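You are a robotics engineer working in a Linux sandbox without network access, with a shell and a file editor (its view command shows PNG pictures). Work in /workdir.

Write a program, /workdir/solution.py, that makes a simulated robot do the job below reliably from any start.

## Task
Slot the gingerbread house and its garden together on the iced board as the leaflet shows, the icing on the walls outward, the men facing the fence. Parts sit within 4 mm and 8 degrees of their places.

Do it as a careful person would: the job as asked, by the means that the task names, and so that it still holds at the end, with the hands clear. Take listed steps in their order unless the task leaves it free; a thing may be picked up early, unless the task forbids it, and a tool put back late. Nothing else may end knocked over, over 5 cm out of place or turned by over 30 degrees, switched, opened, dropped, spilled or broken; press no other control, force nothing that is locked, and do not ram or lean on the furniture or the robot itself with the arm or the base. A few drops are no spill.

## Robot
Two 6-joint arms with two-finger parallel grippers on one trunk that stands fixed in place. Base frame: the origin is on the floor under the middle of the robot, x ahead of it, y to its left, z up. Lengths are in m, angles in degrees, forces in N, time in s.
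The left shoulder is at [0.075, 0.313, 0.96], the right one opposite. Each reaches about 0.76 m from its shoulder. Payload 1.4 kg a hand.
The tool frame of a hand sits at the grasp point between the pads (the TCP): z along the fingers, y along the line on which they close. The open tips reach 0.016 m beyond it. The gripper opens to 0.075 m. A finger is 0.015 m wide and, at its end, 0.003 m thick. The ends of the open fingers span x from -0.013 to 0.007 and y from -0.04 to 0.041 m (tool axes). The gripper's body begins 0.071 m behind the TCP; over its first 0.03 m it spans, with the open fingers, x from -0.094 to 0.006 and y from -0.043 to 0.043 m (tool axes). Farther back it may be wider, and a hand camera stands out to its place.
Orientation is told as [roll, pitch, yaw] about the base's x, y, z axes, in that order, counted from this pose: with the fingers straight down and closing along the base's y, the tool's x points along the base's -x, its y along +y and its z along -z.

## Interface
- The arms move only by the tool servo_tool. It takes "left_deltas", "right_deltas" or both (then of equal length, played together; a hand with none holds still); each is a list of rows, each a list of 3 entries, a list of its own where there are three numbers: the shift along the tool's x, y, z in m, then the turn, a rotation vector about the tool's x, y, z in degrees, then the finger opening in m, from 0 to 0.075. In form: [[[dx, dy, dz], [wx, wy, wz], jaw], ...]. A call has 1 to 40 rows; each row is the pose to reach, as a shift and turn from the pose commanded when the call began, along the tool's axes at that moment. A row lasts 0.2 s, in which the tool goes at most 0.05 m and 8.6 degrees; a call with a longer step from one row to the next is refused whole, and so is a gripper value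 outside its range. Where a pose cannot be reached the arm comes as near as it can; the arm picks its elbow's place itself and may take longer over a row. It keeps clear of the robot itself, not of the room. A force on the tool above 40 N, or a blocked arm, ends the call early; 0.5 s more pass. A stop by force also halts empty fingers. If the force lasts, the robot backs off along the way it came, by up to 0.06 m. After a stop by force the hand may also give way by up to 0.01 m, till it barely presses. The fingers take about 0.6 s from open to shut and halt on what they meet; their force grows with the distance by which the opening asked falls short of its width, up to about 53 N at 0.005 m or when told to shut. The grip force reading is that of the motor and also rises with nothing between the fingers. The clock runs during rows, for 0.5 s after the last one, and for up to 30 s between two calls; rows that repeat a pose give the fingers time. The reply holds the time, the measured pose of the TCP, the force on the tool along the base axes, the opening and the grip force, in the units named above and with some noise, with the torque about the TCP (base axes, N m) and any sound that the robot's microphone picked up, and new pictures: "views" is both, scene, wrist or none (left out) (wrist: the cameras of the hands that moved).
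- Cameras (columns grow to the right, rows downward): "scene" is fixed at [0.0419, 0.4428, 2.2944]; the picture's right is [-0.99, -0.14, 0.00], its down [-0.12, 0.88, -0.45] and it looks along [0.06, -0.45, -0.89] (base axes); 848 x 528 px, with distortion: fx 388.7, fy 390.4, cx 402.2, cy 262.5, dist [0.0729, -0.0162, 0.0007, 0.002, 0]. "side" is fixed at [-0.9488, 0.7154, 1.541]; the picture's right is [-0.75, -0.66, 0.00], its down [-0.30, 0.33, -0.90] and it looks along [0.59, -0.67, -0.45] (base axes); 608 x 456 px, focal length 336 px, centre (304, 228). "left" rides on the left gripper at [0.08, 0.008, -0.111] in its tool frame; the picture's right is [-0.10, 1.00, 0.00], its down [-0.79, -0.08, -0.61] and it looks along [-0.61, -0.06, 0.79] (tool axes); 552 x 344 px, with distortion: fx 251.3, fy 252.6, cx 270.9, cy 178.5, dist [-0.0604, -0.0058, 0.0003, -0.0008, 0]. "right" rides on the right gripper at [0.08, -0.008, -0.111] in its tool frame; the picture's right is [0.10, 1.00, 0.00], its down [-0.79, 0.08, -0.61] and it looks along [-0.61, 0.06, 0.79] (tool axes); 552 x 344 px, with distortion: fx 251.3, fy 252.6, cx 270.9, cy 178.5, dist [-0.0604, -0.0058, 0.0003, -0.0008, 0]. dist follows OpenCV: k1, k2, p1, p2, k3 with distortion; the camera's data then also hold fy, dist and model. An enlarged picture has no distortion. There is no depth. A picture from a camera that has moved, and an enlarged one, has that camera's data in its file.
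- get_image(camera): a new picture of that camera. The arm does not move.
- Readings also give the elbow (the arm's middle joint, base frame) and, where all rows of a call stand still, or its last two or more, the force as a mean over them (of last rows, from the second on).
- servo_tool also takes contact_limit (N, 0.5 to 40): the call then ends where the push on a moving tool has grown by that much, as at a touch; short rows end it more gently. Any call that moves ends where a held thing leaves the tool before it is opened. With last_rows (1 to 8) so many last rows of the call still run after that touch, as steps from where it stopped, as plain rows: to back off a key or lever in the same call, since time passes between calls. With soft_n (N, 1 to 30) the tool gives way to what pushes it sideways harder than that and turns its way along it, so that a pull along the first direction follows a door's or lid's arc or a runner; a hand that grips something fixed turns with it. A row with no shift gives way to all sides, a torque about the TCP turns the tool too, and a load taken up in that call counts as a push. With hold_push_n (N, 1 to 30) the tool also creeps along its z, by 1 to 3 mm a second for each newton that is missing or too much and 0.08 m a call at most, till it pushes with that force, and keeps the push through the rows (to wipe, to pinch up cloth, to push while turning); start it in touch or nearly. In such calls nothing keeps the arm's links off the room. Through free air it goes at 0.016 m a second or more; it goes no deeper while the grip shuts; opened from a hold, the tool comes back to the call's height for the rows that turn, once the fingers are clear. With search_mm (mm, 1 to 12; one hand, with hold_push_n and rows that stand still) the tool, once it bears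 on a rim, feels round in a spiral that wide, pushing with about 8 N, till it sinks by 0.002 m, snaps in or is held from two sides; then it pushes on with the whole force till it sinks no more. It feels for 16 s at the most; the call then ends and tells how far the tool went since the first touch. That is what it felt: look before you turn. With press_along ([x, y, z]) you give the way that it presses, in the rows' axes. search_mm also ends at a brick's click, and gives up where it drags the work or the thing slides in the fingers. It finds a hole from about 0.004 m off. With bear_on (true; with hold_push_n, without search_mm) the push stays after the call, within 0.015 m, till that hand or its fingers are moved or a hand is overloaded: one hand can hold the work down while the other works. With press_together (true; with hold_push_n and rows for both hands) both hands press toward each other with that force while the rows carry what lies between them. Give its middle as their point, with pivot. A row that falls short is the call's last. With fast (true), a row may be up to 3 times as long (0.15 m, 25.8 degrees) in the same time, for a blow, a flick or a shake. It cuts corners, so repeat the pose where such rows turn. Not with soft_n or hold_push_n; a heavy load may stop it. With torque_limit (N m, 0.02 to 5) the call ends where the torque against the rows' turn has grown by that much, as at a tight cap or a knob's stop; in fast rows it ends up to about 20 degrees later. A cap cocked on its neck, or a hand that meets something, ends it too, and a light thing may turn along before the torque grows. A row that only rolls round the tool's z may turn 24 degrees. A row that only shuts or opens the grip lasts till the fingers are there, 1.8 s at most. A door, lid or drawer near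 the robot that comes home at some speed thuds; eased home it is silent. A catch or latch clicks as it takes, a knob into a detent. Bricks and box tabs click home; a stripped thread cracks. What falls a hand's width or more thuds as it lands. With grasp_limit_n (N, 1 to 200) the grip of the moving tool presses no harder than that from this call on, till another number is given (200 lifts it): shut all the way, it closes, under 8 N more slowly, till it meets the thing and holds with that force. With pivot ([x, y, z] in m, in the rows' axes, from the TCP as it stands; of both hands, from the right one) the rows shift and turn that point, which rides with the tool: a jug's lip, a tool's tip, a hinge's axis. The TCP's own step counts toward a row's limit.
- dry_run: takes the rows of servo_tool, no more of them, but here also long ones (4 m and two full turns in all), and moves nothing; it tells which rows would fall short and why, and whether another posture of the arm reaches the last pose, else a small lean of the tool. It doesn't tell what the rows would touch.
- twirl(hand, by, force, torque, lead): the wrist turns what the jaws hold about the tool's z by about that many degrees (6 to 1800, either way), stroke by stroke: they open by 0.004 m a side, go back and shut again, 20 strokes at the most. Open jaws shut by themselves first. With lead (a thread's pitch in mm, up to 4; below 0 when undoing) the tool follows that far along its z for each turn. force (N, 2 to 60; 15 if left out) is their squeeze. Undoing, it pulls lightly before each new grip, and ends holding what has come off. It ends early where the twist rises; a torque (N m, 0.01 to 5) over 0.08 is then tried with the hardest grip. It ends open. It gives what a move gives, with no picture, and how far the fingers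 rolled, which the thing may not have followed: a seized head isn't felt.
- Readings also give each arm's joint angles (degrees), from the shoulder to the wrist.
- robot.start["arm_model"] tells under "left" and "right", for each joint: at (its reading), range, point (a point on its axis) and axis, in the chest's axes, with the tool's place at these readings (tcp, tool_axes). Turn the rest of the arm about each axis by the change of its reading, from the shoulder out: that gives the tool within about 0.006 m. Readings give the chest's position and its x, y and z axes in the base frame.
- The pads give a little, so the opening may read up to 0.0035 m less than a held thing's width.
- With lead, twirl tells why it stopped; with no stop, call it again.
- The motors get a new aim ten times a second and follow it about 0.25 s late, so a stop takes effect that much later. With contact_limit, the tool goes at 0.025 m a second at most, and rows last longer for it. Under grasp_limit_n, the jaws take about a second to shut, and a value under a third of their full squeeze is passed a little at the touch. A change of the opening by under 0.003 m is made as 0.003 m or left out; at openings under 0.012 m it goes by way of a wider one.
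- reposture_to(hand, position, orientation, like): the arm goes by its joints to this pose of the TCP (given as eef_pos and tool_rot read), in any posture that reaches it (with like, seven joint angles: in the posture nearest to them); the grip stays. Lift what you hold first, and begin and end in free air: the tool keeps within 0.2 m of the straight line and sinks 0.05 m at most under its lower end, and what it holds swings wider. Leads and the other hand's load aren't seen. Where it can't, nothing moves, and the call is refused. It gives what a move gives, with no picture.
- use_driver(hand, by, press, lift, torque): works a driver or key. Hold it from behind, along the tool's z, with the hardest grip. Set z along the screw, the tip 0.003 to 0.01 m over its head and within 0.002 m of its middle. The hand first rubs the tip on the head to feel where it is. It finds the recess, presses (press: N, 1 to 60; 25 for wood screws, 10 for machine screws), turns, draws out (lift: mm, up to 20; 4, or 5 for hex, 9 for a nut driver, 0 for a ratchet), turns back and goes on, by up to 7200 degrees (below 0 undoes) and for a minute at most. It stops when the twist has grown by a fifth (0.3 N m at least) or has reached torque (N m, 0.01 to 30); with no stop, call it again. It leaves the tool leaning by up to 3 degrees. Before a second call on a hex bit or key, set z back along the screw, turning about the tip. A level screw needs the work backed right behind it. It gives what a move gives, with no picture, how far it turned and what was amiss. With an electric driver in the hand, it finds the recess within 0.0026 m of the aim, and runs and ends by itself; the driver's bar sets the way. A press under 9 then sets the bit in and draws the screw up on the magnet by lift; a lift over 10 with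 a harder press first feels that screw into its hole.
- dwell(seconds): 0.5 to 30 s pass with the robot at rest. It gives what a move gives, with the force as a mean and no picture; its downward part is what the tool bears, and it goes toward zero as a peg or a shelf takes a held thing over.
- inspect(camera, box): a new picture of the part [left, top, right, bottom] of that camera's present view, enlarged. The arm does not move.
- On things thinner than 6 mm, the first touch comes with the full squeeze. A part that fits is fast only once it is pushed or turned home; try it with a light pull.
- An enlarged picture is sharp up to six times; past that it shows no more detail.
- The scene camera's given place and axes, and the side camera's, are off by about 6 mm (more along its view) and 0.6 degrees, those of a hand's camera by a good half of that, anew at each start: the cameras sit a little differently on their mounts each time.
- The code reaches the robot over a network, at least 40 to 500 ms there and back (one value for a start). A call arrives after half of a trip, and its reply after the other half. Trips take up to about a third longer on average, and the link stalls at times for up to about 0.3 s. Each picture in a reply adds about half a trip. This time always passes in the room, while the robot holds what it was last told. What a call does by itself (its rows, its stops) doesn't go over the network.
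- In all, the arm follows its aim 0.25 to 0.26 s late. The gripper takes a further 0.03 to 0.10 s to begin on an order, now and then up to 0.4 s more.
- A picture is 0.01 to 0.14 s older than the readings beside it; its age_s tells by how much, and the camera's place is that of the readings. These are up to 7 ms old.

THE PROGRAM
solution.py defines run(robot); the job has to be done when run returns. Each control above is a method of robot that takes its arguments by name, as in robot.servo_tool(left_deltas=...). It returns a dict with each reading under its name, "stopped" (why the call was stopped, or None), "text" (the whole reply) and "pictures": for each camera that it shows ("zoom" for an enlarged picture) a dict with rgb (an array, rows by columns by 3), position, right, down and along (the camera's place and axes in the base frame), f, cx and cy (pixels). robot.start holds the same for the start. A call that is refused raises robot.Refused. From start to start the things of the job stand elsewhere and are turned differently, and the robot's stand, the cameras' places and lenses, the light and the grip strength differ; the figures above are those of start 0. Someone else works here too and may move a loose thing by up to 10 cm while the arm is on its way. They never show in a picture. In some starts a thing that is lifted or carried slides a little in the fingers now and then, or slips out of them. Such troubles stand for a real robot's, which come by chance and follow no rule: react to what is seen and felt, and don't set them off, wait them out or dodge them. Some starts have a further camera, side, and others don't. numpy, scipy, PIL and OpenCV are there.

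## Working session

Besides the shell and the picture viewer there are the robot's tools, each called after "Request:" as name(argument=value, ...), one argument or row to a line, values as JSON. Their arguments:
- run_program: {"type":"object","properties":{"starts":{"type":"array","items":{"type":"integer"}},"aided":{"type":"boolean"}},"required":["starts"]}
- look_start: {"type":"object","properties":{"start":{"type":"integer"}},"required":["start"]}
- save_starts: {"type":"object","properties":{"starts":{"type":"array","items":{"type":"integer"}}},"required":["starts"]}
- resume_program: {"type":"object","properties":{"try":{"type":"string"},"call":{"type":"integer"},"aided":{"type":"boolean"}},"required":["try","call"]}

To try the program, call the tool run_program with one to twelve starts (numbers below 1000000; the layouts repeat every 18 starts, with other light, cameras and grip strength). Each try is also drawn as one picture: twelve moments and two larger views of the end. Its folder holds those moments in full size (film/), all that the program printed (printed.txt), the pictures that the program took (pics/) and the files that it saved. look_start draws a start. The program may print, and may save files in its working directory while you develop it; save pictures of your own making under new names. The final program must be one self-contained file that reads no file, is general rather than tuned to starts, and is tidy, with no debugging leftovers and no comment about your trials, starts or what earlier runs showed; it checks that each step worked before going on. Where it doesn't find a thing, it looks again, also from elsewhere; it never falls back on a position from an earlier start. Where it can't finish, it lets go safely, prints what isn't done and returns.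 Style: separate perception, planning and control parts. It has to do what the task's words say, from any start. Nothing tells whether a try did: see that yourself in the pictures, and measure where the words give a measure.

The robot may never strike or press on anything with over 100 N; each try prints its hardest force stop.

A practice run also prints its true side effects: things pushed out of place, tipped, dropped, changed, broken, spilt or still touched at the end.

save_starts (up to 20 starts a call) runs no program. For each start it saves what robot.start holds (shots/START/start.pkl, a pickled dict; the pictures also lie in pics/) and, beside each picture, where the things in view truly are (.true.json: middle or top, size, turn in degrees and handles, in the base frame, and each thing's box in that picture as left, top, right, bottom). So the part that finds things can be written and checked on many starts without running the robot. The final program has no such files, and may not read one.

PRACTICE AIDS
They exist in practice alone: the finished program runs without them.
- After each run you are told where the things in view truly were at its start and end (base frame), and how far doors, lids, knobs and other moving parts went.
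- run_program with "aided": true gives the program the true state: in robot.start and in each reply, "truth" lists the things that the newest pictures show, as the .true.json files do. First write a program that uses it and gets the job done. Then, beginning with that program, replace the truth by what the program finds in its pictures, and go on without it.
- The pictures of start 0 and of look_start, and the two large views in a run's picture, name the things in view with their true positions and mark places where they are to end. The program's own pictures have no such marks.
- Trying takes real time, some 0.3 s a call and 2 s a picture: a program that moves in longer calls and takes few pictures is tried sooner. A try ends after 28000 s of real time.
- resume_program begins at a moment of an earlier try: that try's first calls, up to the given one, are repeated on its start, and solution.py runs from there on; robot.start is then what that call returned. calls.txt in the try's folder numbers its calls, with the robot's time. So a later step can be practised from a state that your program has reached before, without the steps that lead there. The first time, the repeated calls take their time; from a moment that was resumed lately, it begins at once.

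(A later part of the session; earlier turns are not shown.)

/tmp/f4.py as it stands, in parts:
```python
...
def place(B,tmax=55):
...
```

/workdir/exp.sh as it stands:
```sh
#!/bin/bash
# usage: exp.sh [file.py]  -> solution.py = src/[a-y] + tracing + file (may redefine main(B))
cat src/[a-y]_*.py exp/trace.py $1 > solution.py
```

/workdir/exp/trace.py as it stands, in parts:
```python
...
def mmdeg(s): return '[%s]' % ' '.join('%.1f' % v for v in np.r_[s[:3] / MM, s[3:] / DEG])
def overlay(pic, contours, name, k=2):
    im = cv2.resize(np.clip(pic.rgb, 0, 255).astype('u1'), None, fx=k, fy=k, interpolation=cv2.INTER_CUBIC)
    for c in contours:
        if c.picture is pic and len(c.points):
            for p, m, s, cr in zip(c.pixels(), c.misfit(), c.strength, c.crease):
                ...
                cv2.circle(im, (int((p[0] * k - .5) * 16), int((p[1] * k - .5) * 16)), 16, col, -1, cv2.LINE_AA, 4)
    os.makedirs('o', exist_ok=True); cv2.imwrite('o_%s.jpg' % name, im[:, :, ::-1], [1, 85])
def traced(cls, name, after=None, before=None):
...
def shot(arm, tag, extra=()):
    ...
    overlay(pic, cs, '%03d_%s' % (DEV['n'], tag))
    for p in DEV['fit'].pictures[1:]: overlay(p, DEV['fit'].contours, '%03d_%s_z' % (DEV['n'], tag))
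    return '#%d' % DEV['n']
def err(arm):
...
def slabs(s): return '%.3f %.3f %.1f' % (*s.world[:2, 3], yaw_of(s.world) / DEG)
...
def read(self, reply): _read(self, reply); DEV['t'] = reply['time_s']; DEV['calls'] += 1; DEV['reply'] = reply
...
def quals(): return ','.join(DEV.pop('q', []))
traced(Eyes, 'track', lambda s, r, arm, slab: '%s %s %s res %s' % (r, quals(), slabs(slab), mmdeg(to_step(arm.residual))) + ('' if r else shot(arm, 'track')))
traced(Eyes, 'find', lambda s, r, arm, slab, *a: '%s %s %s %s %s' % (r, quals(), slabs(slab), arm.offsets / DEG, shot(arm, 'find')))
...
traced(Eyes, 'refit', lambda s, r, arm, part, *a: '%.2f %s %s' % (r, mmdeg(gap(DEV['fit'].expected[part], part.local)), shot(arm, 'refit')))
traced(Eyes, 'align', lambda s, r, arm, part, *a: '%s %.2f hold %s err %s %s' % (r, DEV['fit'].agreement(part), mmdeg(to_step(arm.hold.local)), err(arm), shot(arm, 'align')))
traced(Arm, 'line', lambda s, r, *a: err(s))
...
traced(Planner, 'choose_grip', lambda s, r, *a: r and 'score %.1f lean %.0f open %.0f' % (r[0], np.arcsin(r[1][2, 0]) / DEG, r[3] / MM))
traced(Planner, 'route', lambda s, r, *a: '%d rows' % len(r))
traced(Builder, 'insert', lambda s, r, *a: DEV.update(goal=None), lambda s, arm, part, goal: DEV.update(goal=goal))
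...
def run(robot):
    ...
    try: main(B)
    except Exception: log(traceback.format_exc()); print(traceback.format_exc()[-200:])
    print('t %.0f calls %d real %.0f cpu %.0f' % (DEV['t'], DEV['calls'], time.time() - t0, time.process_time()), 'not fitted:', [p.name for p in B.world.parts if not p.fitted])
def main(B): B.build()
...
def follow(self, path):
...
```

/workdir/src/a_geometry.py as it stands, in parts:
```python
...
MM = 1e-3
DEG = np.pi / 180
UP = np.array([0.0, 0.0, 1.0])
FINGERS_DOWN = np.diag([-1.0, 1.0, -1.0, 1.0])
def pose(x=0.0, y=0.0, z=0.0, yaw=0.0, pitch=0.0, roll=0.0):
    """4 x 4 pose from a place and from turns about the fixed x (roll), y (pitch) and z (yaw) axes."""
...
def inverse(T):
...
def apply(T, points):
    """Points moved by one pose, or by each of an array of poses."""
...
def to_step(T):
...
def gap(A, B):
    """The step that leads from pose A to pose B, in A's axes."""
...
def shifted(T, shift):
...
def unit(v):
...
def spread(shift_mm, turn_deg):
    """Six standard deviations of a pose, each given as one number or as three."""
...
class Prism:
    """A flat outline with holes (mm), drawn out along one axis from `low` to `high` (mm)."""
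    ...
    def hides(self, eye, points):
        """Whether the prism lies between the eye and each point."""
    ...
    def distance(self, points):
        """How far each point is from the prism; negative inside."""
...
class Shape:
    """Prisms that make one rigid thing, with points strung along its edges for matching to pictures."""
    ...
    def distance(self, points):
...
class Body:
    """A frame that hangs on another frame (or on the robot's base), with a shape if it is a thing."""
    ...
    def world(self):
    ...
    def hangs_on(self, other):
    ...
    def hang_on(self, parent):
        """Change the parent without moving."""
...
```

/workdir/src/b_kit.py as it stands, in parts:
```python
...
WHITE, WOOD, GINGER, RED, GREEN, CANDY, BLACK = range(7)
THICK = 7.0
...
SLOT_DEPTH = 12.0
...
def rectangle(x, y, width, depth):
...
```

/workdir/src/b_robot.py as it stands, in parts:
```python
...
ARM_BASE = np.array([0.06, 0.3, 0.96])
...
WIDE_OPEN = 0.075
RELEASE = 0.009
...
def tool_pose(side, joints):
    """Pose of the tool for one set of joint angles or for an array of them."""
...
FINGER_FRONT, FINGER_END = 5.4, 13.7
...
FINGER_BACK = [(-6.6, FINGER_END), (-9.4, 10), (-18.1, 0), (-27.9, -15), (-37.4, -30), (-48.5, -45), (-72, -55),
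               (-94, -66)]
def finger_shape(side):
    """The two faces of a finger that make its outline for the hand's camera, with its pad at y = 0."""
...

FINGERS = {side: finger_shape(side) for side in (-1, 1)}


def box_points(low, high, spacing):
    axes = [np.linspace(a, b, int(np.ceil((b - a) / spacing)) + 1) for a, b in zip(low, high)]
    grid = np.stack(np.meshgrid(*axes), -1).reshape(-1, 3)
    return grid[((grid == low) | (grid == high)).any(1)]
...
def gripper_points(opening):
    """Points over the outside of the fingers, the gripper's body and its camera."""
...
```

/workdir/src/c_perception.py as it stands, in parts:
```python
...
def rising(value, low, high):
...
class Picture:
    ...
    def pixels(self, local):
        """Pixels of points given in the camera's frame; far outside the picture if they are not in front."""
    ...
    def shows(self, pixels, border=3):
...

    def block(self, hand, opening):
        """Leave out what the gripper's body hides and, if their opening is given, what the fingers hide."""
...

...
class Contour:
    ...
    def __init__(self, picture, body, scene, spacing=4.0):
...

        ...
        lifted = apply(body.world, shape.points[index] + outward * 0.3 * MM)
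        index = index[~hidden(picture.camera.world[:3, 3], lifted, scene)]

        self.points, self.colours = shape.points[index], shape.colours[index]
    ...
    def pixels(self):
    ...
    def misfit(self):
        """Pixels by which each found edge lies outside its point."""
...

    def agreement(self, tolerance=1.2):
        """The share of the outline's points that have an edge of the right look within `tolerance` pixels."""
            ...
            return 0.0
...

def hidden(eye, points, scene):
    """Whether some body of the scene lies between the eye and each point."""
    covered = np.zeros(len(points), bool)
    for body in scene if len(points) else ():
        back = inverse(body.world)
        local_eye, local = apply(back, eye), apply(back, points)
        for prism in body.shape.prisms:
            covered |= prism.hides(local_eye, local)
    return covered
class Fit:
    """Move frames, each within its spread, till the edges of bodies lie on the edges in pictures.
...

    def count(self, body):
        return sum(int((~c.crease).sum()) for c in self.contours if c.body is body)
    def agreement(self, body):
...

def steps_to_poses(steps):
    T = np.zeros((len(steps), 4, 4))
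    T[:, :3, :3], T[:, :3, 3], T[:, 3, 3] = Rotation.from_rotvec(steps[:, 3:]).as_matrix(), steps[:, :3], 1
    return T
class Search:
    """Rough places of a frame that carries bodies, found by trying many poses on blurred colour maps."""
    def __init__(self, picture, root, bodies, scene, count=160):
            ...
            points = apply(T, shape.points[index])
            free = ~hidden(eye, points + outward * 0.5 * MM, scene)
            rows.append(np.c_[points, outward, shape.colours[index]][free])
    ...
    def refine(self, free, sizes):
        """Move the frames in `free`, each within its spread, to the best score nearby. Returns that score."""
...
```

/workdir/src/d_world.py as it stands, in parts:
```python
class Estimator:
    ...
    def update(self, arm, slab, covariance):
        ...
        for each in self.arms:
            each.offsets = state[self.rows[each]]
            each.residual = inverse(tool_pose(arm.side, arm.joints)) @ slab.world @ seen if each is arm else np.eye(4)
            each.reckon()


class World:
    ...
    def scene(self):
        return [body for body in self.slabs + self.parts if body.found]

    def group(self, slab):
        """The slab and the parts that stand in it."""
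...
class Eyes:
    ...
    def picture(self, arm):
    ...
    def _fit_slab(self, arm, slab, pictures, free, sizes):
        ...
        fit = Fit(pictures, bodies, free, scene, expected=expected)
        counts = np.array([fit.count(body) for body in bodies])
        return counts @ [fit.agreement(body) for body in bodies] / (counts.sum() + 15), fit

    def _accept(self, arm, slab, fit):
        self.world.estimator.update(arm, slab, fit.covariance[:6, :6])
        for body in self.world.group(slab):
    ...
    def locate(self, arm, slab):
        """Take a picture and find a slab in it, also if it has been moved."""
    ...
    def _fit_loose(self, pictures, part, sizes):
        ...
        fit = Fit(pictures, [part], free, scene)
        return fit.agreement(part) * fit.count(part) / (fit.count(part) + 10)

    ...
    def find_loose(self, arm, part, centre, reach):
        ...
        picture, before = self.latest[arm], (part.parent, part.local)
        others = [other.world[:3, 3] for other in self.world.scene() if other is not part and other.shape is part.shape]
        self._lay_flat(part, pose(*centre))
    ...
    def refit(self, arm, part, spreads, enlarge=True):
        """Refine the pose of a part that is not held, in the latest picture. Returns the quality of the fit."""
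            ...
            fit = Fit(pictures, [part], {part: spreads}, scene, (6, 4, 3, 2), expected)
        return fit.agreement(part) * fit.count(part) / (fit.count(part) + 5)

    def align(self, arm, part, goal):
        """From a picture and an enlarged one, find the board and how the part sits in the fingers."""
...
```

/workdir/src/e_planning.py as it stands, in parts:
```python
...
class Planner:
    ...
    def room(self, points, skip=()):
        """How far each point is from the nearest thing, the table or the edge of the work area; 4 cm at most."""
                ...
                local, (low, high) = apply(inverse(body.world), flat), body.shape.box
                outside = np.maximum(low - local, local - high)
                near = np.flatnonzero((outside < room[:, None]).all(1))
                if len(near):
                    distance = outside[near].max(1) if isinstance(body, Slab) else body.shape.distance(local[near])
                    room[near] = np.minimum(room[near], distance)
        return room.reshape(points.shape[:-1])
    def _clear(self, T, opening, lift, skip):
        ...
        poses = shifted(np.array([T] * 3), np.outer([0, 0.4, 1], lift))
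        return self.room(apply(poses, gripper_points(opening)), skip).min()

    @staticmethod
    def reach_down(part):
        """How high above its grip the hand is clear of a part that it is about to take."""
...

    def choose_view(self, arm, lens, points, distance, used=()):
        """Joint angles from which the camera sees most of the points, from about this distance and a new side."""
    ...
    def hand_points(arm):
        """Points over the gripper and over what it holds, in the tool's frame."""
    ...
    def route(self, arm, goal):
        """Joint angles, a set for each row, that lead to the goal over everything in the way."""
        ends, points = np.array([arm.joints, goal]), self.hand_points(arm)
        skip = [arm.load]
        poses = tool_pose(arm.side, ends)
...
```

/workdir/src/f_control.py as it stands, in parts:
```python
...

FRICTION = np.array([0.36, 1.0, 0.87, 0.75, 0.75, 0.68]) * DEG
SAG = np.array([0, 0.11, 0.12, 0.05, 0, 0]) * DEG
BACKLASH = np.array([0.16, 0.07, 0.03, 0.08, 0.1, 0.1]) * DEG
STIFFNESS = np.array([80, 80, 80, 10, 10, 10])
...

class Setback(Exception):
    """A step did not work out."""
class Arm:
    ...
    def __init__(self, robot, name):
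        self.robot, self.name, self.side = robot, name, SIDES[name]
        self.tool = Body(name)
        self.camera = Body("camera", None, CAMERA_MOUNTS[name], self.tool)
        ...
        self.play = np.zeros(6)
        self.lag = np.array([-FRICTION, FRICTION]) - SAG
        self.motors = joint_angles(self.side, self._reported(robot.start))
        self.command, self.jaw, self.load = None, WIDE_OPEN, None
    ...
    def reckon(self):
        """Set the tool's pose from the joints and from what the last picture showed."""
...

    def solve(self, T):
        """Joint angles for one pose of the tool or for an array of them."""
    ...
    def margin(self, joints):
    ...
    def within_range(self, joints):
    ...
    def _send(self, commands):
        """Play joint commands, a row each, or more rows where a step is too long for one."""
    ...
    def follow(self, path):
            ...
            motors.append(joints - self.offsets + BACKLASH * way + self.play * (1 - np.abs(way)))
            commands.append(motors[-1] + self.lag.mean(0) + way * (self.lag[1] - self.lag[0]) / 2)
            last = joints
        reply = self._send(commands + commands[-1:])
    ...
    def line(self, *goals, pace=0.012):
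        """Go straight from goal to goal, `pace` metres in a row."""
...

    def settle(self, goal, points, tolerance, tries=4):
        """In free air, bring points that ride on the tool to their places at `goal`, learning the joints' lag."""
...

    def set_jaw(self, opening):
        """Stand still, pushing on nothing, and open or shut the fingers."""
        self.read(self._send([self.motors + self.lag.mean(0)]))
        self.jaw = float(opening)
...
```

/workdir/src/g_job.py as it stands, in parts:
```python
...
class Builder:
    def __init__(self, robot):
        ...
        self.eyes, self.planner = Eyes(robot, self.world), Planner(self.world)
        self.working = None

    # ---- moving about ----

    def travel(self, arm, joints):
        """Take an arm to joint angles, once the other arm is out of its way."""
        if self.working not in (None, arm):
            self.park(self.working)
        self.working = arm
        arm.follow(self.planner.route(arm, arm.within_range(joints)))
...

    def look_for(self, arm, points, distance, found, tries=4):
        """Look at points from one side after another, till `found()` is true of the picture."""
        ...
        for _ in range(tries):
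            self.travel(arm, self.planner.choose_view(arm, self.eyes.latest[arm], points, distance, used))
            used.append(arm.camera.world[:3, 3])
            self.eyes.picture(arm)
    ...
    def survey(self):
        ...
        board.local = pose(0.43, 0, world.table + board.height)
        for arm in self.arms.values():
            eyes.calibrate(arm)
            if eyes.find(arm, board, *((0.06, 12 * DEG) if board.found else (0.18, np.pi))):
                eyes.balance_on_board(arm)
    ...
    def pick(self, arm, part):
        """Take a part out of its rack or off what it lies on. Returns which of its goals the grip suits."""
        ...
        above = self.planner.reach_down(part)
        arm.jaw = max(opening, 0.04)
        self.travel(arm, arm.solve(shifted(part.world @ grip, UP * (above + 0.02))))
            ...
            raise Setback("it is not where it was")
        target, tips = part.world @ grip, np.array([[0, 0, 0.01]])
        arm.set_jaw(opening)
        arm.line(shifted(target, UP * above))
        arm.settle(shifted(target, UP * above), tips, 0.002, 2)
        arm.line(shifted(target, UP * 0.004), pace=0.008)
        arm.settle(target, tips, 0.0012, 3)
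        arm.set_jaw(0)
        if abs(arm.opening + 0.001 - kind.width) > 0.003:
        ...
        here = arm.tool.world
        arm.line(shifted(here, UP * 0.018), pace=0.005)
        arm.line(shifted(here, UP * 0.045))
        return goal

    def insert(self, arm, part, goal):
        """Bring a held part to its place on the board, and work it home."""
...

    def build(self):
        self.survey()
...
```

```bash
cd /workdir && python - <<'E'
import re
def sub(f,a,b,n=1):
    s=open(f).read(); assert a in s,(f,a); open(f,'w').write(s.replace(a,b) if n==0 else s.replace(a,b,n))
def between(f,a,b,new):
    s=open(f).read(); i=s.index(a); j=s.index(b,i) if b else len(s); open(f,'w').write(s[:i]+new+s[j:])
open('ed.py','w').write('''def sub(f,a,b,n=1):
    f='/workdir/src/'+f if '/' not in f else f
    s=open(f).read(); assert a in s,(f,a); open(f,'w').write(s.replace(a,b) if n==0 else s.replace(a,b,n))
def between(f,a,b,new):
    f='/workdir/src/'+f if '/' not in f else f
    s=open(f).read(); i=s.index(a); j=s.index(b,i+1) if b else len(s); open(f,'w').write(s[:i]+new+s[j:])
''')
f='src/b_robot.py'
sub(f,'''FINGERS = {side: finger_shape(side) for side in (-1, 1)}
''','''FINGERS = {side: finger_shape(side) for side in (-1, 1)}
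GRIPPER = Shape(Prism([(FINGER_FRONT, -66), (FINGER_FRONT, FINGER_END), *FINGER_BACK], [], "y", -11, 11, BLACK),
                Prism([(8, -50), (8, -110), (-8, -110), (-8, -280), (-80, -280), (-80, -110), (-94, -110), (-94, -60),
                       (-60, -50)], [], "y", -45, 45, BLACK),
                Prism(rectangle(85, -122, 46, 48), [], "y", -32, 32, BLACK), spacing=10)
''')
f='src/c_perception.py'
sub(f,'''        index = index[~hidden(picture.camera.world[:3, 3], lifted, scene)]
''','''        index = index[~picture.hides(lifted, scene)]
''')
sub(f,"free = ~hidden(eye, points + outward * 0.5 * MM, scene)","free = ~picture.hides(points + outward * 0.5 * MM, scene)")
sub(f,'''    def block(self, hand, opening):''','''    def hides(self, points, scene):
        return hidden(self.camera.world[:3, 3], points, [body for body in scene if not self.camera.hangs_on(body)])

    def block(self, hand, opening):''')
sub(f,'''        local_eye, local = apply(back, eye), apply(back, points)
        for prism in body.shape.prisms:
''','''        local_eye, local = apply(back, eye), apply(back, points)
        for prism in body.shape.prisms:
''')
f='src/f_control.py'
between(f,'FRICTION =','BACKLASH =','''FRICTION = np.array([0.38, 0.79, 0.9, 0.74, 0.65, 0.68]) * DEG
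SAG = np.array([0, 0.11, 0.14, 0.04, 0, 0]) * DEG
''')
sub(f,'''class Setback''','''def friction(joints):
    """By how much each joint trails its command; the shoulder and the wrist do more so as they bear more."""
    upper_arm, hand = np.sin(joints[1]), np.sin(joints[1:4].sum())
    return FRICTION + np.array([0, 0.83 * upper_arm + 0.18 * hand, 0, 0.4 * hand, 0, 0]) * DEG


class Setback''')
sub(f,"self.tool = Body(name)","self.tool = Body(name + \" hand\", GRIPPER)")
sub(f,"        self.lag = np.array([-FRICTION, FRICTION]) - SAG\n","        self.lag = np.zeros((2, 6))\n")
sub(f,'''            commands.append(motors[-1] + self.lag.mean(0) + way * (self.lag[1] - self.lag[0]) / 2)
''','''            band = friction(joints) + (self.lag[1] - self.lag[0]) / 2
            commands.append(motors[-1] - SAG + self.lag.mean(0) + way * band)
''')
between(f,'    def settle(','    def set_jaw','''    def settle(self, goal, points, tolerance, tries=3):
        """In free air, bring points that ride on the tool to their places at `goal`, learning the joints' lag."""
        for _ in range(tries):
            if np.linalg.norm(apply(goal, points) - apply(self.tool.world, points), axis=1).max() < tolerance:
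                break
            way = self.line(goal)
            short = np.clip(self.solve(goal) - self.joints, -0.4 * DEG, 0.4 * DEG)
            self.lag = np.clip(self.lag + 0.25 * short * (way == [[-1], [1]]), -0.4 * DEG, 0.4 * DEG)

''')
sub(f,"self._send([self.motors + self.lag.mean(0)])","self._send([self.motors - SAG])")
f='src/d_world.py'
sub(f,'''            each.offsets = state[self.rows[each]]
            each.residual = inverse(tool_pose(arm.side, arm.joints)) @ slab.world @ seen if each is arm else np.eye(4)
            each.reckon()
''','''            each.offsets = state[self.rows[each]]
            each.reckon()
        arm.correct(slab.world @ seen)
''')
sub('src/f_control.py','''    def solve(self, T):''','''    def correct(self, T):
        """A picture shows that the tool is at this pose."""
        self.residual = inverse(tool_pose(self.side, self.joints)) @ T
        self.reckon()

    def solve(self, T):''')
sub(f,'''        return [body for body in self.slabs + self.parts if body.found]
''','''        return [body for body in self.slabs + self.parts if body.found] + [arm.tool for arm in self.arms.values()]
''')
sub(f,"others = [other.world[:3, 3] for other in self.world.scene() if","others = [other.world[:3, 3] for other in self.world.scene() if")
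between(f,'    def align(',None,'''    def align(self, arm, watcher, part):
        """Find the board and how the held part sits in the fingers, from its own hand and from the other one."""
        board = self.world.board
        viewers = [each for each in (watcher, arm) if each is not None and self.locate(each, board)]
        if arm not in viewers:
            return False
        pictures, scene, before = [self.latest[each] for each in viewers], self.world.scene(), arm.hold.local
        slide = 5 if len(viewers) == 2 else 0.3
        slip = spread(np.array([slide, 0.7, slide]), np.array([0.8, slide, 0.8]))
        trials = []
        for sizes in ((), (6, 3))[:len(viewers)]:
            arm.hold.local = before
            if sizes:
                Search(pictures[0], arm.hold, [part], scene).refine({arm.hold: 2 * slip}, np.array(sizes) * MM)
            fit = Fit(pictures, [part], {arm.hold: slip}, scene, expected={arm.hold: before})
            trials.append((fit.quality([part]), arm.hold.local))
            if trials[-1][0] > 0.75:
                break
        arm.hold.local = max(trials, key=lambda trial: trial[0])[1]
        free = {each.tool: spread(2, 0.5) for each in viewers} | {arm.hold: slip}
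        fit = Fit(pictures, [part, *self.world.group(board)], free, scene, (3, 2), {arm.hold: before})
        for each in viewers:
            each.correct(each.tool.local)
        return fit.quality([part]) > 0.4
''')
between(f,'        counts = np.array([fit.count','\n    def _accept','        return fit.quality(bodies), fit\n')
sub(f,"return fit.agreement(part) * fit.count(part) / (fit.count(part) + 10)","return fit.quality([part])")
sub(f,"return fit.agreement(part) * fit.count(part) / (fit.count(part) + 5)","return fit.quality([part])")
between('src/c_perception.py','    def count(self, body):','\n\ndef steps_to_poses','''    def quality(self, bodies):
        """The share of the bodies' outline points that lie on an edge; less where there are only few."""
        hits = [contour.hits() for contour in self.contours if contour.body in bodies]
        return sum(hit.sum() for hit in hits) / (sum(map(len, hits)) + 2 * len(bodies) + 3)
''')
between('src/c_perception.py','    def agreement(self, tol','\n\ndef hidden','''    def hits(self, tolerance=1.2):
        """For each point of the outline, whether it has an edge of the right look within `tolerance` pixels."""
        return ((self.strength > 0.1) & (np.abs(self.misfit()) < tolerance))[~self.crease]
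''')
f='src/e_planning.py'
sub(f,'''                outside = np.maximum(low - local, local - high)
                near = np.flatnonzero((outside < room[:, None]).all(1))
''','''                outside, berth = np.maximum(low - local, local - high), 0.025 * (body.shape is GRIPPER)
                near = np.flatnonzero((outside < room[:, None] + berth).all(1))
''')
sub(f,"room[near] = np.minimum(room[near], distance)","room[near] = np.minimum(room[near], distance - berth)")
sub(f,'''        return self.room(apply(poses, gripper_points(opening)), skip).min()''','''        hands = [arm.tool for arm in self.world.arms.values()]
        return self.room(apply(poses, gripper_points(opening)), skip + hands).min()''')
sub(f,"skip = [arm.load]","skip = [arm.load, arm.tool]")
between(f,'    def choose_view(','    @staticmethod\n    def hand_points','''    def choose_view(self, arm, lens, points, distance, along=UP, used=()):
        """Joint angles from which the camera sees most of the points, from about this distance, from a new side,
        and as nearly as may be along a line."""
        random, count, centre = np.random.default_rng(len(used)), 6000, points.mean(0)
        angles = random.uniform([-15, -60, -180], [15, 25, 180], (count, 3))
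        poses = np.array([FINGERS_DOWN] * count)
        poses[:, :3, :3] = Rotation.from_euler("xyz", angles, degrees=True).as_matrix() @ FINGERS_DOWN[:3, :3]
        rays = unit(random.uniform([-0.5, -0.5, 1], [0.5, -0.1, 1], (count, 3))) * distance
        aims = apply(arm.camera.local, rays * random.uniform(0.85, 1.2, (count, 1)))
        poses[:, :3, 3] = centre - (poses[:, :3, :3] @ aims[..., None])[..., 0]
        joints = arm.solve(poses)
        cameras = poses @ arm.camera.local
        sight = unit(centre - cameras[:, :3, 3])
        other = next(each for each in self.world.arms.values() if each is not arm)
        usable = np.flatnonzero((arm.margin(joints) > 6) & (sight[:, 2] < -0.4)
                                & (arm.side * (poses[:, 1, 3] - other.tool.world[1, 3]) > 0.07))
        score = lens.shows(lens.pixels(apply(np.linalg.inv(cameras[usable]), points)), 15).mean(1)
        score += 0.5 * np.abs(sight[usable] @ along) - 0.03 * np.abs(joints[usable] - arm.joints).sum(1)
        for earlier in used:
            score -= 0.5 * rising(sight[usable] @ unit(centre - earlier), np.cos(25 * DEG), 1)
        hand, views = self.hand_points(arm), []
        blockers = [body for body in self.world.scene() if body is not arm.tool and not isinstance(body, Slab)
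                    and body.shape.distance(apply(inverse(body.world), points)).min() > 1e-4]
        for rank in np.argsort(-score)[:500]:
            index = usable[rank]
            if self.room(apply(poses[index], hand), [arm.tool, arm.load]).min() > 0.025:
                views.append((score[rank] - hidden(cameras[index, :3, 3], points, blockers).mean(), index))
                if len(views) == 25:
                    break
        if not views:
            raise Setback("there is no place to look from")
        return joints[max(views)[1]]

''')
f='src/g_job.py'
sub(f,"        self.working = None\n\n    # ---- moving","        self.parked = set(self.arms.values())\n\n    # ---- moving")
between(f,'    def travel(','    def look_for','''    def other(self, arm):
        return next(each for each in self.arms.values() if each is not arm)

    def move(self, arm, joints):
        self.parked.discard(arm)
        arm.follow(self.planner.route(arm, arm.within_range(joints)))

    def park(self, arm):
        if arm not in self.parked:
            self.move(arm, arm.solve(pose(0.3, 0.42 * arm.side, ARM_BASE[2]) @ FINGERS_DOWN))
            self.parked.add(arm)

    def travel(self, arm, joints):
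        """Take an arm to joint angles, once the other arm is out of its way."""
        self.park(self.other(arm))
        self.move(arm, joints)

''')
sub(f,"self.parked = set(self.arms.values())","self.parked = set()")
sub(f,"            self.travel(arm, self.planner.choose_view(arm, self.eyes.latest[arm], points, distance, used))\n","            self.park(self.other(arm))\n            self.move(arm, self.planner.choose_view(arm, self.eyes.latest[arm], points, distance, used=used))\n")
between(f,'        target, tips =','        arm.set_jaw(0)','''        target, tips = part.world @ grip, np.array([[0, 0, 0.01]])
        arm.line(shifted(target, UP * above))
        arm.settle(shifted(target, UP * above), tips, (opening - kind.width) / 4)
        arm.line(target, pace=0.007)
        arm.settle(target, tips, 0.0018)
''')
sub(f,"arm.jaw = max(opening, 0.04)","arm.jaw = opening")
between(f,'        arm.line(shifted(here, UP * 0.018)','        return goal','        arm.line(shifted(here, UP * 0.018), shifted(here, UP * 0.045), pace=0.006)\n')
between(f,'    def insert(','    def build(','''    def watch(self, arm, part):
        """Bring the other hand's camera to where it sees the held part from the side. Returns that arm."""
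        watcher, points = self.other(arm), apply(part.world, part.shape.sparse[::3])
        try:
            watcher.jaw = WIDE_OPEN
            self.move(watcher, self.planner.choose_view(watcher, self.eyes.latest[watcher], points, 0.28,
                                                        arm.tool.world[:3, 1]))
        except Setback:
            return None
        return watcher

    def insert(self, arm, part, goal):
        """Bring a held part to its place on the board, and work it home."""
        kind, seating = part.kind, Seating(arm, part, self.world.board, goal)
        seating.lean = self.planner.choose_lean(arm, part, seating.tool)
        self.travel(arm, arm.solve(seating.start(kind.rise + 0.008)))
        watcher = self.watch(arm, part)
        for attempt in range(6):
            if not self.eyes.align(arm, watcher, part):
                raise Setback("it is not to be seen over the board")
            if seating.height() > kind.entry + 0.03:
                seating.hover(kind.rise)
                seating.hover(kind.entry + 0.008)
                self.eyes.align(arm, None, part)
            seating.hover(kind.entry + 0.006)
            if seating.work_home():
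                return watcher
            arm.line(seating.start(kind.entry + 0.008), pace=0.005)
        raise Setback("it does not go in")

    def let_go(self, arm, part):
        arm.set_jaw(part.kind.width + RELEASE)
        part.hang_on(self.world.board)
        arm.load = None
        arm.line(shifted(arm.tool.world, part.world[:3, 2] * (self.planner.reach_down(part) + 0.015)), pace=0.008)

    def check(self, arm, part, goal):
        """Whether a picture shows the part in its place."""
        part.local = goal
        if not self.eyes.locate(arm, self.world.board):
            return False
        quality = self.eyes.refit(arm, part, spread(1.5, 2), False)
        off = gap(goal, part.local)
        part.fitted = quality > 0.5 and np.linalg.norm(off[:3]) < 0.0035 and np.linalg.norm(off[3:]) < 7 * DEG
        return part.fitted

    def fit(self, part):
        arm = self.arms[part.hand]
        goal = self.pick(arm, part)
        watcher = self.insert(arm, part, goal)
        self.let_go(arm, part)
        self.check(watcher or arm, part, goal)

''')
sub(f,"        self.park(self.working)\n","        for arm in self.arms.values():\n            self.park(arm)\n")
sub('src/e_planning.py','    def choose_view(','''    def choose_lean(self, arm, part, tool):
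        """The lean at which a biscuit best enters a slot of the board, one edge of its foot first; 0 for others."""
        kind, hand = part.kind, self.hand_points(arm)
        if kind.entry != SLOT_DEPTH * MM or kind.width != THICK * MM:
            return 0.0
        skip = [part, self.world.board, *(each.tool for each in self.world.arms.values())]

        def ease(lean):
            T = tool(kind.entry, lean=1.4 * lean)
            return min(arm.margin(arm.solve(T)), 1e3 * self.room(apply(T, hand), skip).min())
        return max((-8 * DEG, 8 * DEG), key=ease)

    def choose_view(''')
open('src/f_control.py','a').write('''

class Seating:
    """Works a held part down into its place. Heights and shifts are in the axes of that place."""

    PRESS = 1.5

    def __init__(self, arm, part, slab, goal):
        self.arm, self.part, self.slab, self.goal = arm, part, slab, goal
        self.lean = 0.0

    @property
    def held(self):
        return self.arm.hold.local @ self.part.local

    def tool(self, height, x=0.0, y=0.0, lean=0.0):
        return self.slab.world @ self.goal @ pose(x, y, height, roll=lean) @ inverse(self.held)

    def start(self, height):
        """The tool's pose with the part over its opening; if it leans, with its low edge over the slot's middle."""
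        return self.tool(height, 0, 0.0025 * np.sign(self.lean), self.lean)

    def height(self):
        return gap(self.slab.world @ self.goal, self.part.world)[2]

    def hover(self, height):
        low, high = self.part.shape.box
        corners = apply(self.held, box_points(low, [*high[:2], low[2]], 1))
        self.arm.line(self.start(height), pace=0.008)
        self.arm.settle(self.start(height), corners, 0.0018)

    def work_home(self):
        """Press the part down lightly; where it sticks, rub it round, harder and harder. Returns if it is home."""
        arm, entry = self.arm, self.part.kind.entry
        give = [arm.give(self.part.world[:3, 3], axis) for axis in (self.slab.world @ self.goal)[:3, :3].T]
        press = self.PRESS * give[2]
        if self.lean:
            toward, low = -np.sign(self.lean) * give[1], entry - press - 0.002
            arm.line(self.start(entry - press), self.tool(low, 0, 1.2 * toward, self.lean), pace=0.003)
            for force in (0.8, 1.5):
                if self.height() > entry - 0.003:
                    arm.line(*(self.tool(low, way * force * give[0], toward, self.lean) for way in (1, -1, 0)),
                             pace=0.005)
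            if self.height() > entry - 0.003:
                return False
            arm.line(self.tool(self.height() - press, 0, 0.3 * toward), self.tool(-press), pace=0.004)
        force = 0
        while self.height() > 0.0015 and force < 2.2:
            before = self.height()
            low = (before - 0.002 if force else max(before - 0.012, 0)) - press
            ring = [self.tool(low, force * give[0] * np.cos(angle), force * give[1] * np.sin(angle))
                    for angle in np.arange(9) * np.pi / 4 if force]
            arm.line(self.tool(low), *ring, self.tool(low), pace=0.004)
            force = 0 if self.height() < before - 0.003 else force + 0.7
        return self.height() < 0.003
''')
f='exp/trace.py'
sub(f,"traced(Eyes, 'align', lambda s, r, arm, part, *a: '%s %.2f hold %s err %s %s' % (r, DEV['fit'].agreement(part), mmdeg(to_step(arm.hold.local)), err(arm), shot(arm, 'align')))",
"traced(Eyes, 'align', lambda s, r, arm, w, part, *a: '%s %.2f hold %s err %s %s %s' % (r, DEV['fit'].quality([part]), mmdeg(to_step(arm.hold.local)), err(arm), shot(arm, 'align'), shot(w, 'watch') if w else ''))")
sub(f,"    for p in DEV['fit'].pictures[1:]: overlay(","    for p in DEV['fit'].pictures[1:]:\n        if p.focal[0] > 300: overlay(")
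sub(f,"traced(Planner, 'route', lambda s, r, *a: '%d rows' % len(r))","traced(Planner, 'choose_view', lambda s, r, *a: '')\ntraced(Seating, 'work_home', lambda s, r: r, lambda s: None)")
sub(f,"'%s %s %s res %s' % (r, quals(), slabs(slab), mmdeg(to_step(arm.residual))) + ('' if r else shot(arm, 'track')))","'%s %s %s res %s' % (r, quals(), slabs(slab), mmdeg(to_step(arm.residual))) + ('' if r else shot(arm, 'track')))")
sub(f,"os.makedirs('o', exist_ok=True); ","")
sub(f,"print(traceback.format_exc()[-200:])","print(traceback.format_exc().splitlines()[-1])")
sub(f,"'not fitted:', [p.name for p in B.world.parts if not p.fitted])","'fitted:', ''.join('01'[p.fitted] for p in B.world.parts))")
sub(f,"'01'[p.fitted]","'01'[int(p.fitted)]")
E
./exp.sh; python /tmp/t.py | tail -2
```

```text
AttributeError: 'R' object has no attribute 'servo_tool'
t 0 calls 2 real 3 cpu 5 fitted: 0000000000000000
```

Request:
run_program(
  starts=[14],
)

```text
start 14: the program ran to its end; ended at 167 s after 74 calls; force stops 0; side effects: house wall l is still touched; picture: runs/018_start14/film.png
truly, at the start (base frame, m): iced cake board middle [0.376, -0.021, 0.752], turned -82.0 degrees; door gable middle [0.464, 0.325, 0.807], turned -90.0 degrees; window gable middle [0.464, -0.365, 0.807], turned -90.0 degrees; gingerbread wall middle [0.404, 0.325, 0.781], turned -90.0 degrees; gingerbread wall middle [0.404, -0.365, 0.781], turned -90.0 degrees; gingerbread door middle [0.349, 0.255, 0.774], turned -90.0 degrees; short tree biscuit middle [0.464, 0.21, 0.779], turned -90.0 degrees; tall tree biscuit middle [0.464, -0.25, 0.788], turned -90.0 degrees; gingerbread man middle [0.404, 0.21, 0.784], turned -90.0 degrees; gingerbread man middle [0.404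, -0.25, 0.784], turned -90.0 degrees; gingerbread fence middle [0.349, 0.34, 0.768], turned -90.0 degrees; gingerbread fence middle [0.349, -0.38, 0.768], turned -90.0 degrees; short peppermint stick middle [0.349, 0.19, 0.775], turned -90.0 degrees; short peppermint stick middle [0.349, -0.23, 0.775], turned -90.0 degrees; gingerbread roof middle [0.274, 0.325, 0.769], turned -90.0 degrees; gingerbread roof middle [0.245, -0.411, 0.769], turned 136.0 degrees
truly, at the end (base frame, m): iced cake board middle [0.376, -0.021, 0.752], turned -82.0 degrees; door gable middle [0.38, -0.021, 0.814], turned -82.0 degrees; window gable middle [0.452, -0.011, 0.814], turned 97.0 degrees; gingerbread wall middle [0.411, 0.025, 0.876], turned -172.0 degrees; gingerbread wall middle [0.404, -0.365, 0.781], turned -90.0 degrees; gingerbread door middle [0.349, 0.255, 0.774], turned -90.0 degrees; short tree biscuit middle [0.464, 0.21, 0.779], turned -90.0 degrees; tall tree biscuit middle [0.464, -0.25, 0.788], turned -90.0 degrees; gingerbread man middle [0.404, 0.21, 0.784], turned -90.0 degrees; gingerbread man middle [0.404, -0.25, 0.784], turned -90.0 degrees; gingerbread fence middle [0.349, 0.34, 0.768], turned -90.0 degrees; gingerbread fence middle [0.349, -0.38, 0.768], turned -90.0 degrees; short peppermint stick middle [0.349, 0.19, 0.775], turned -90.0 degrees; short peppermint stick middle [0.349, -0.23, 0.775], turned -90.0 degrees; gingerbread roof middle [0.274, 0.325, 0.769], turned -90.0 degrees; gingerbread roof middle [0.245, -0.411, 0.769], turned 136.0 degrees
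<run_path>.Setback: the left arm stopped (it fell short)
t 167 calls 60 real 226 cpu 31 fitted: 1100000000000000
```

```bash
cd /workdir; wc -l src/*.py exp/trace.py; cat exp.sh; tail -40 runs/018_start14/log.txt
```

```text
  208 src/a_geometry.py
  146 src/b_kit.py
  115 src/b_robot.py
  323 src/c_perception.py
  264 src/d_world.py
  155 src/e_planning.py
  214 src/f_control.py
  188 src/g_job.py
   74 exp/trace.py
 1687 total
#!/bin/bash
# usage: exp.sh [file.py]  -> solution.py = src/[a-y] + tracing + file (may redefine main(B))
cat src/[a-y]_*.py exp/trace.py $1 > solution.py
  166    line  [-0.8 -0.6 94.4 -0.1 -0.0 0.1] 
  167  Traceback (most recent call last):
  File "solution.py", line 1677, in run
    try: main(B)
         ~~~~^^^
  File "solution.py", line 1680, in main
    def main(B): B.build()
                 ~~~~~~~^^
  File "solution.py", line 1607, in build
    self.fit(part)
    ~~~~~~~~^^^^^^
  File "solution.py", line 1636, in g
    try: r = f(self, *a, **k)
             ~^^^^^^^^^^^^^^^
  File "solution.py", line 1600, in fit
    watcher = self.insert(arm, part, goal)
  File "solution.py", line 1636, in g
    try: r = f(self, *a, **k)
             ~^^^^^^^^^^^^^^^
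  File "solution.py", line 1573, in insert
    seating.hover(kind.entry + 0.008)
    ~~~~~~~~~~~~~^^^^^^^^^^^^^^^^^^^^
  File "solution.py", line 1399, in hover
    self.arm.line(self.start(height), pace=0.008)
    ~~~~~~~~~~~~~^^^^^^^^^^^^^^^^^^^^^^^^^^^^^^^^
  File "solution.py", line 1636, in g
    try: r = f(self, *a, **k)
             ~^^^^^^^^^^^^^^^
  File "solution.py", line 1351, in line
    return self.follow(self.within_range(self.solve(np.array(poses[1:]))))
           ~~~~~~~~~~~^^^^^^^^^^^^^^^^^^^^^^^^^^^^^^^^^^^^^^^^^^^^^^^^^^^^
  File "solution.py", line 1684, in follow
    m0 = self.motors.copy(); j0 = self.joints.copy(); way = _follow(self, path)
                                                            ~~~~~~~^^^^^^^^^^^^
  File "solution.py", line 1337, in follow
    reply = self._send(commands + commands[-1:])
  File "solution.py", line 1324, in _send
    raise Setback(f"the {self.name} arm stopped ({reply['stopped'] or 'it fell short'})")
<run_path>.Setback: the left arm stopped (it fell short)
```

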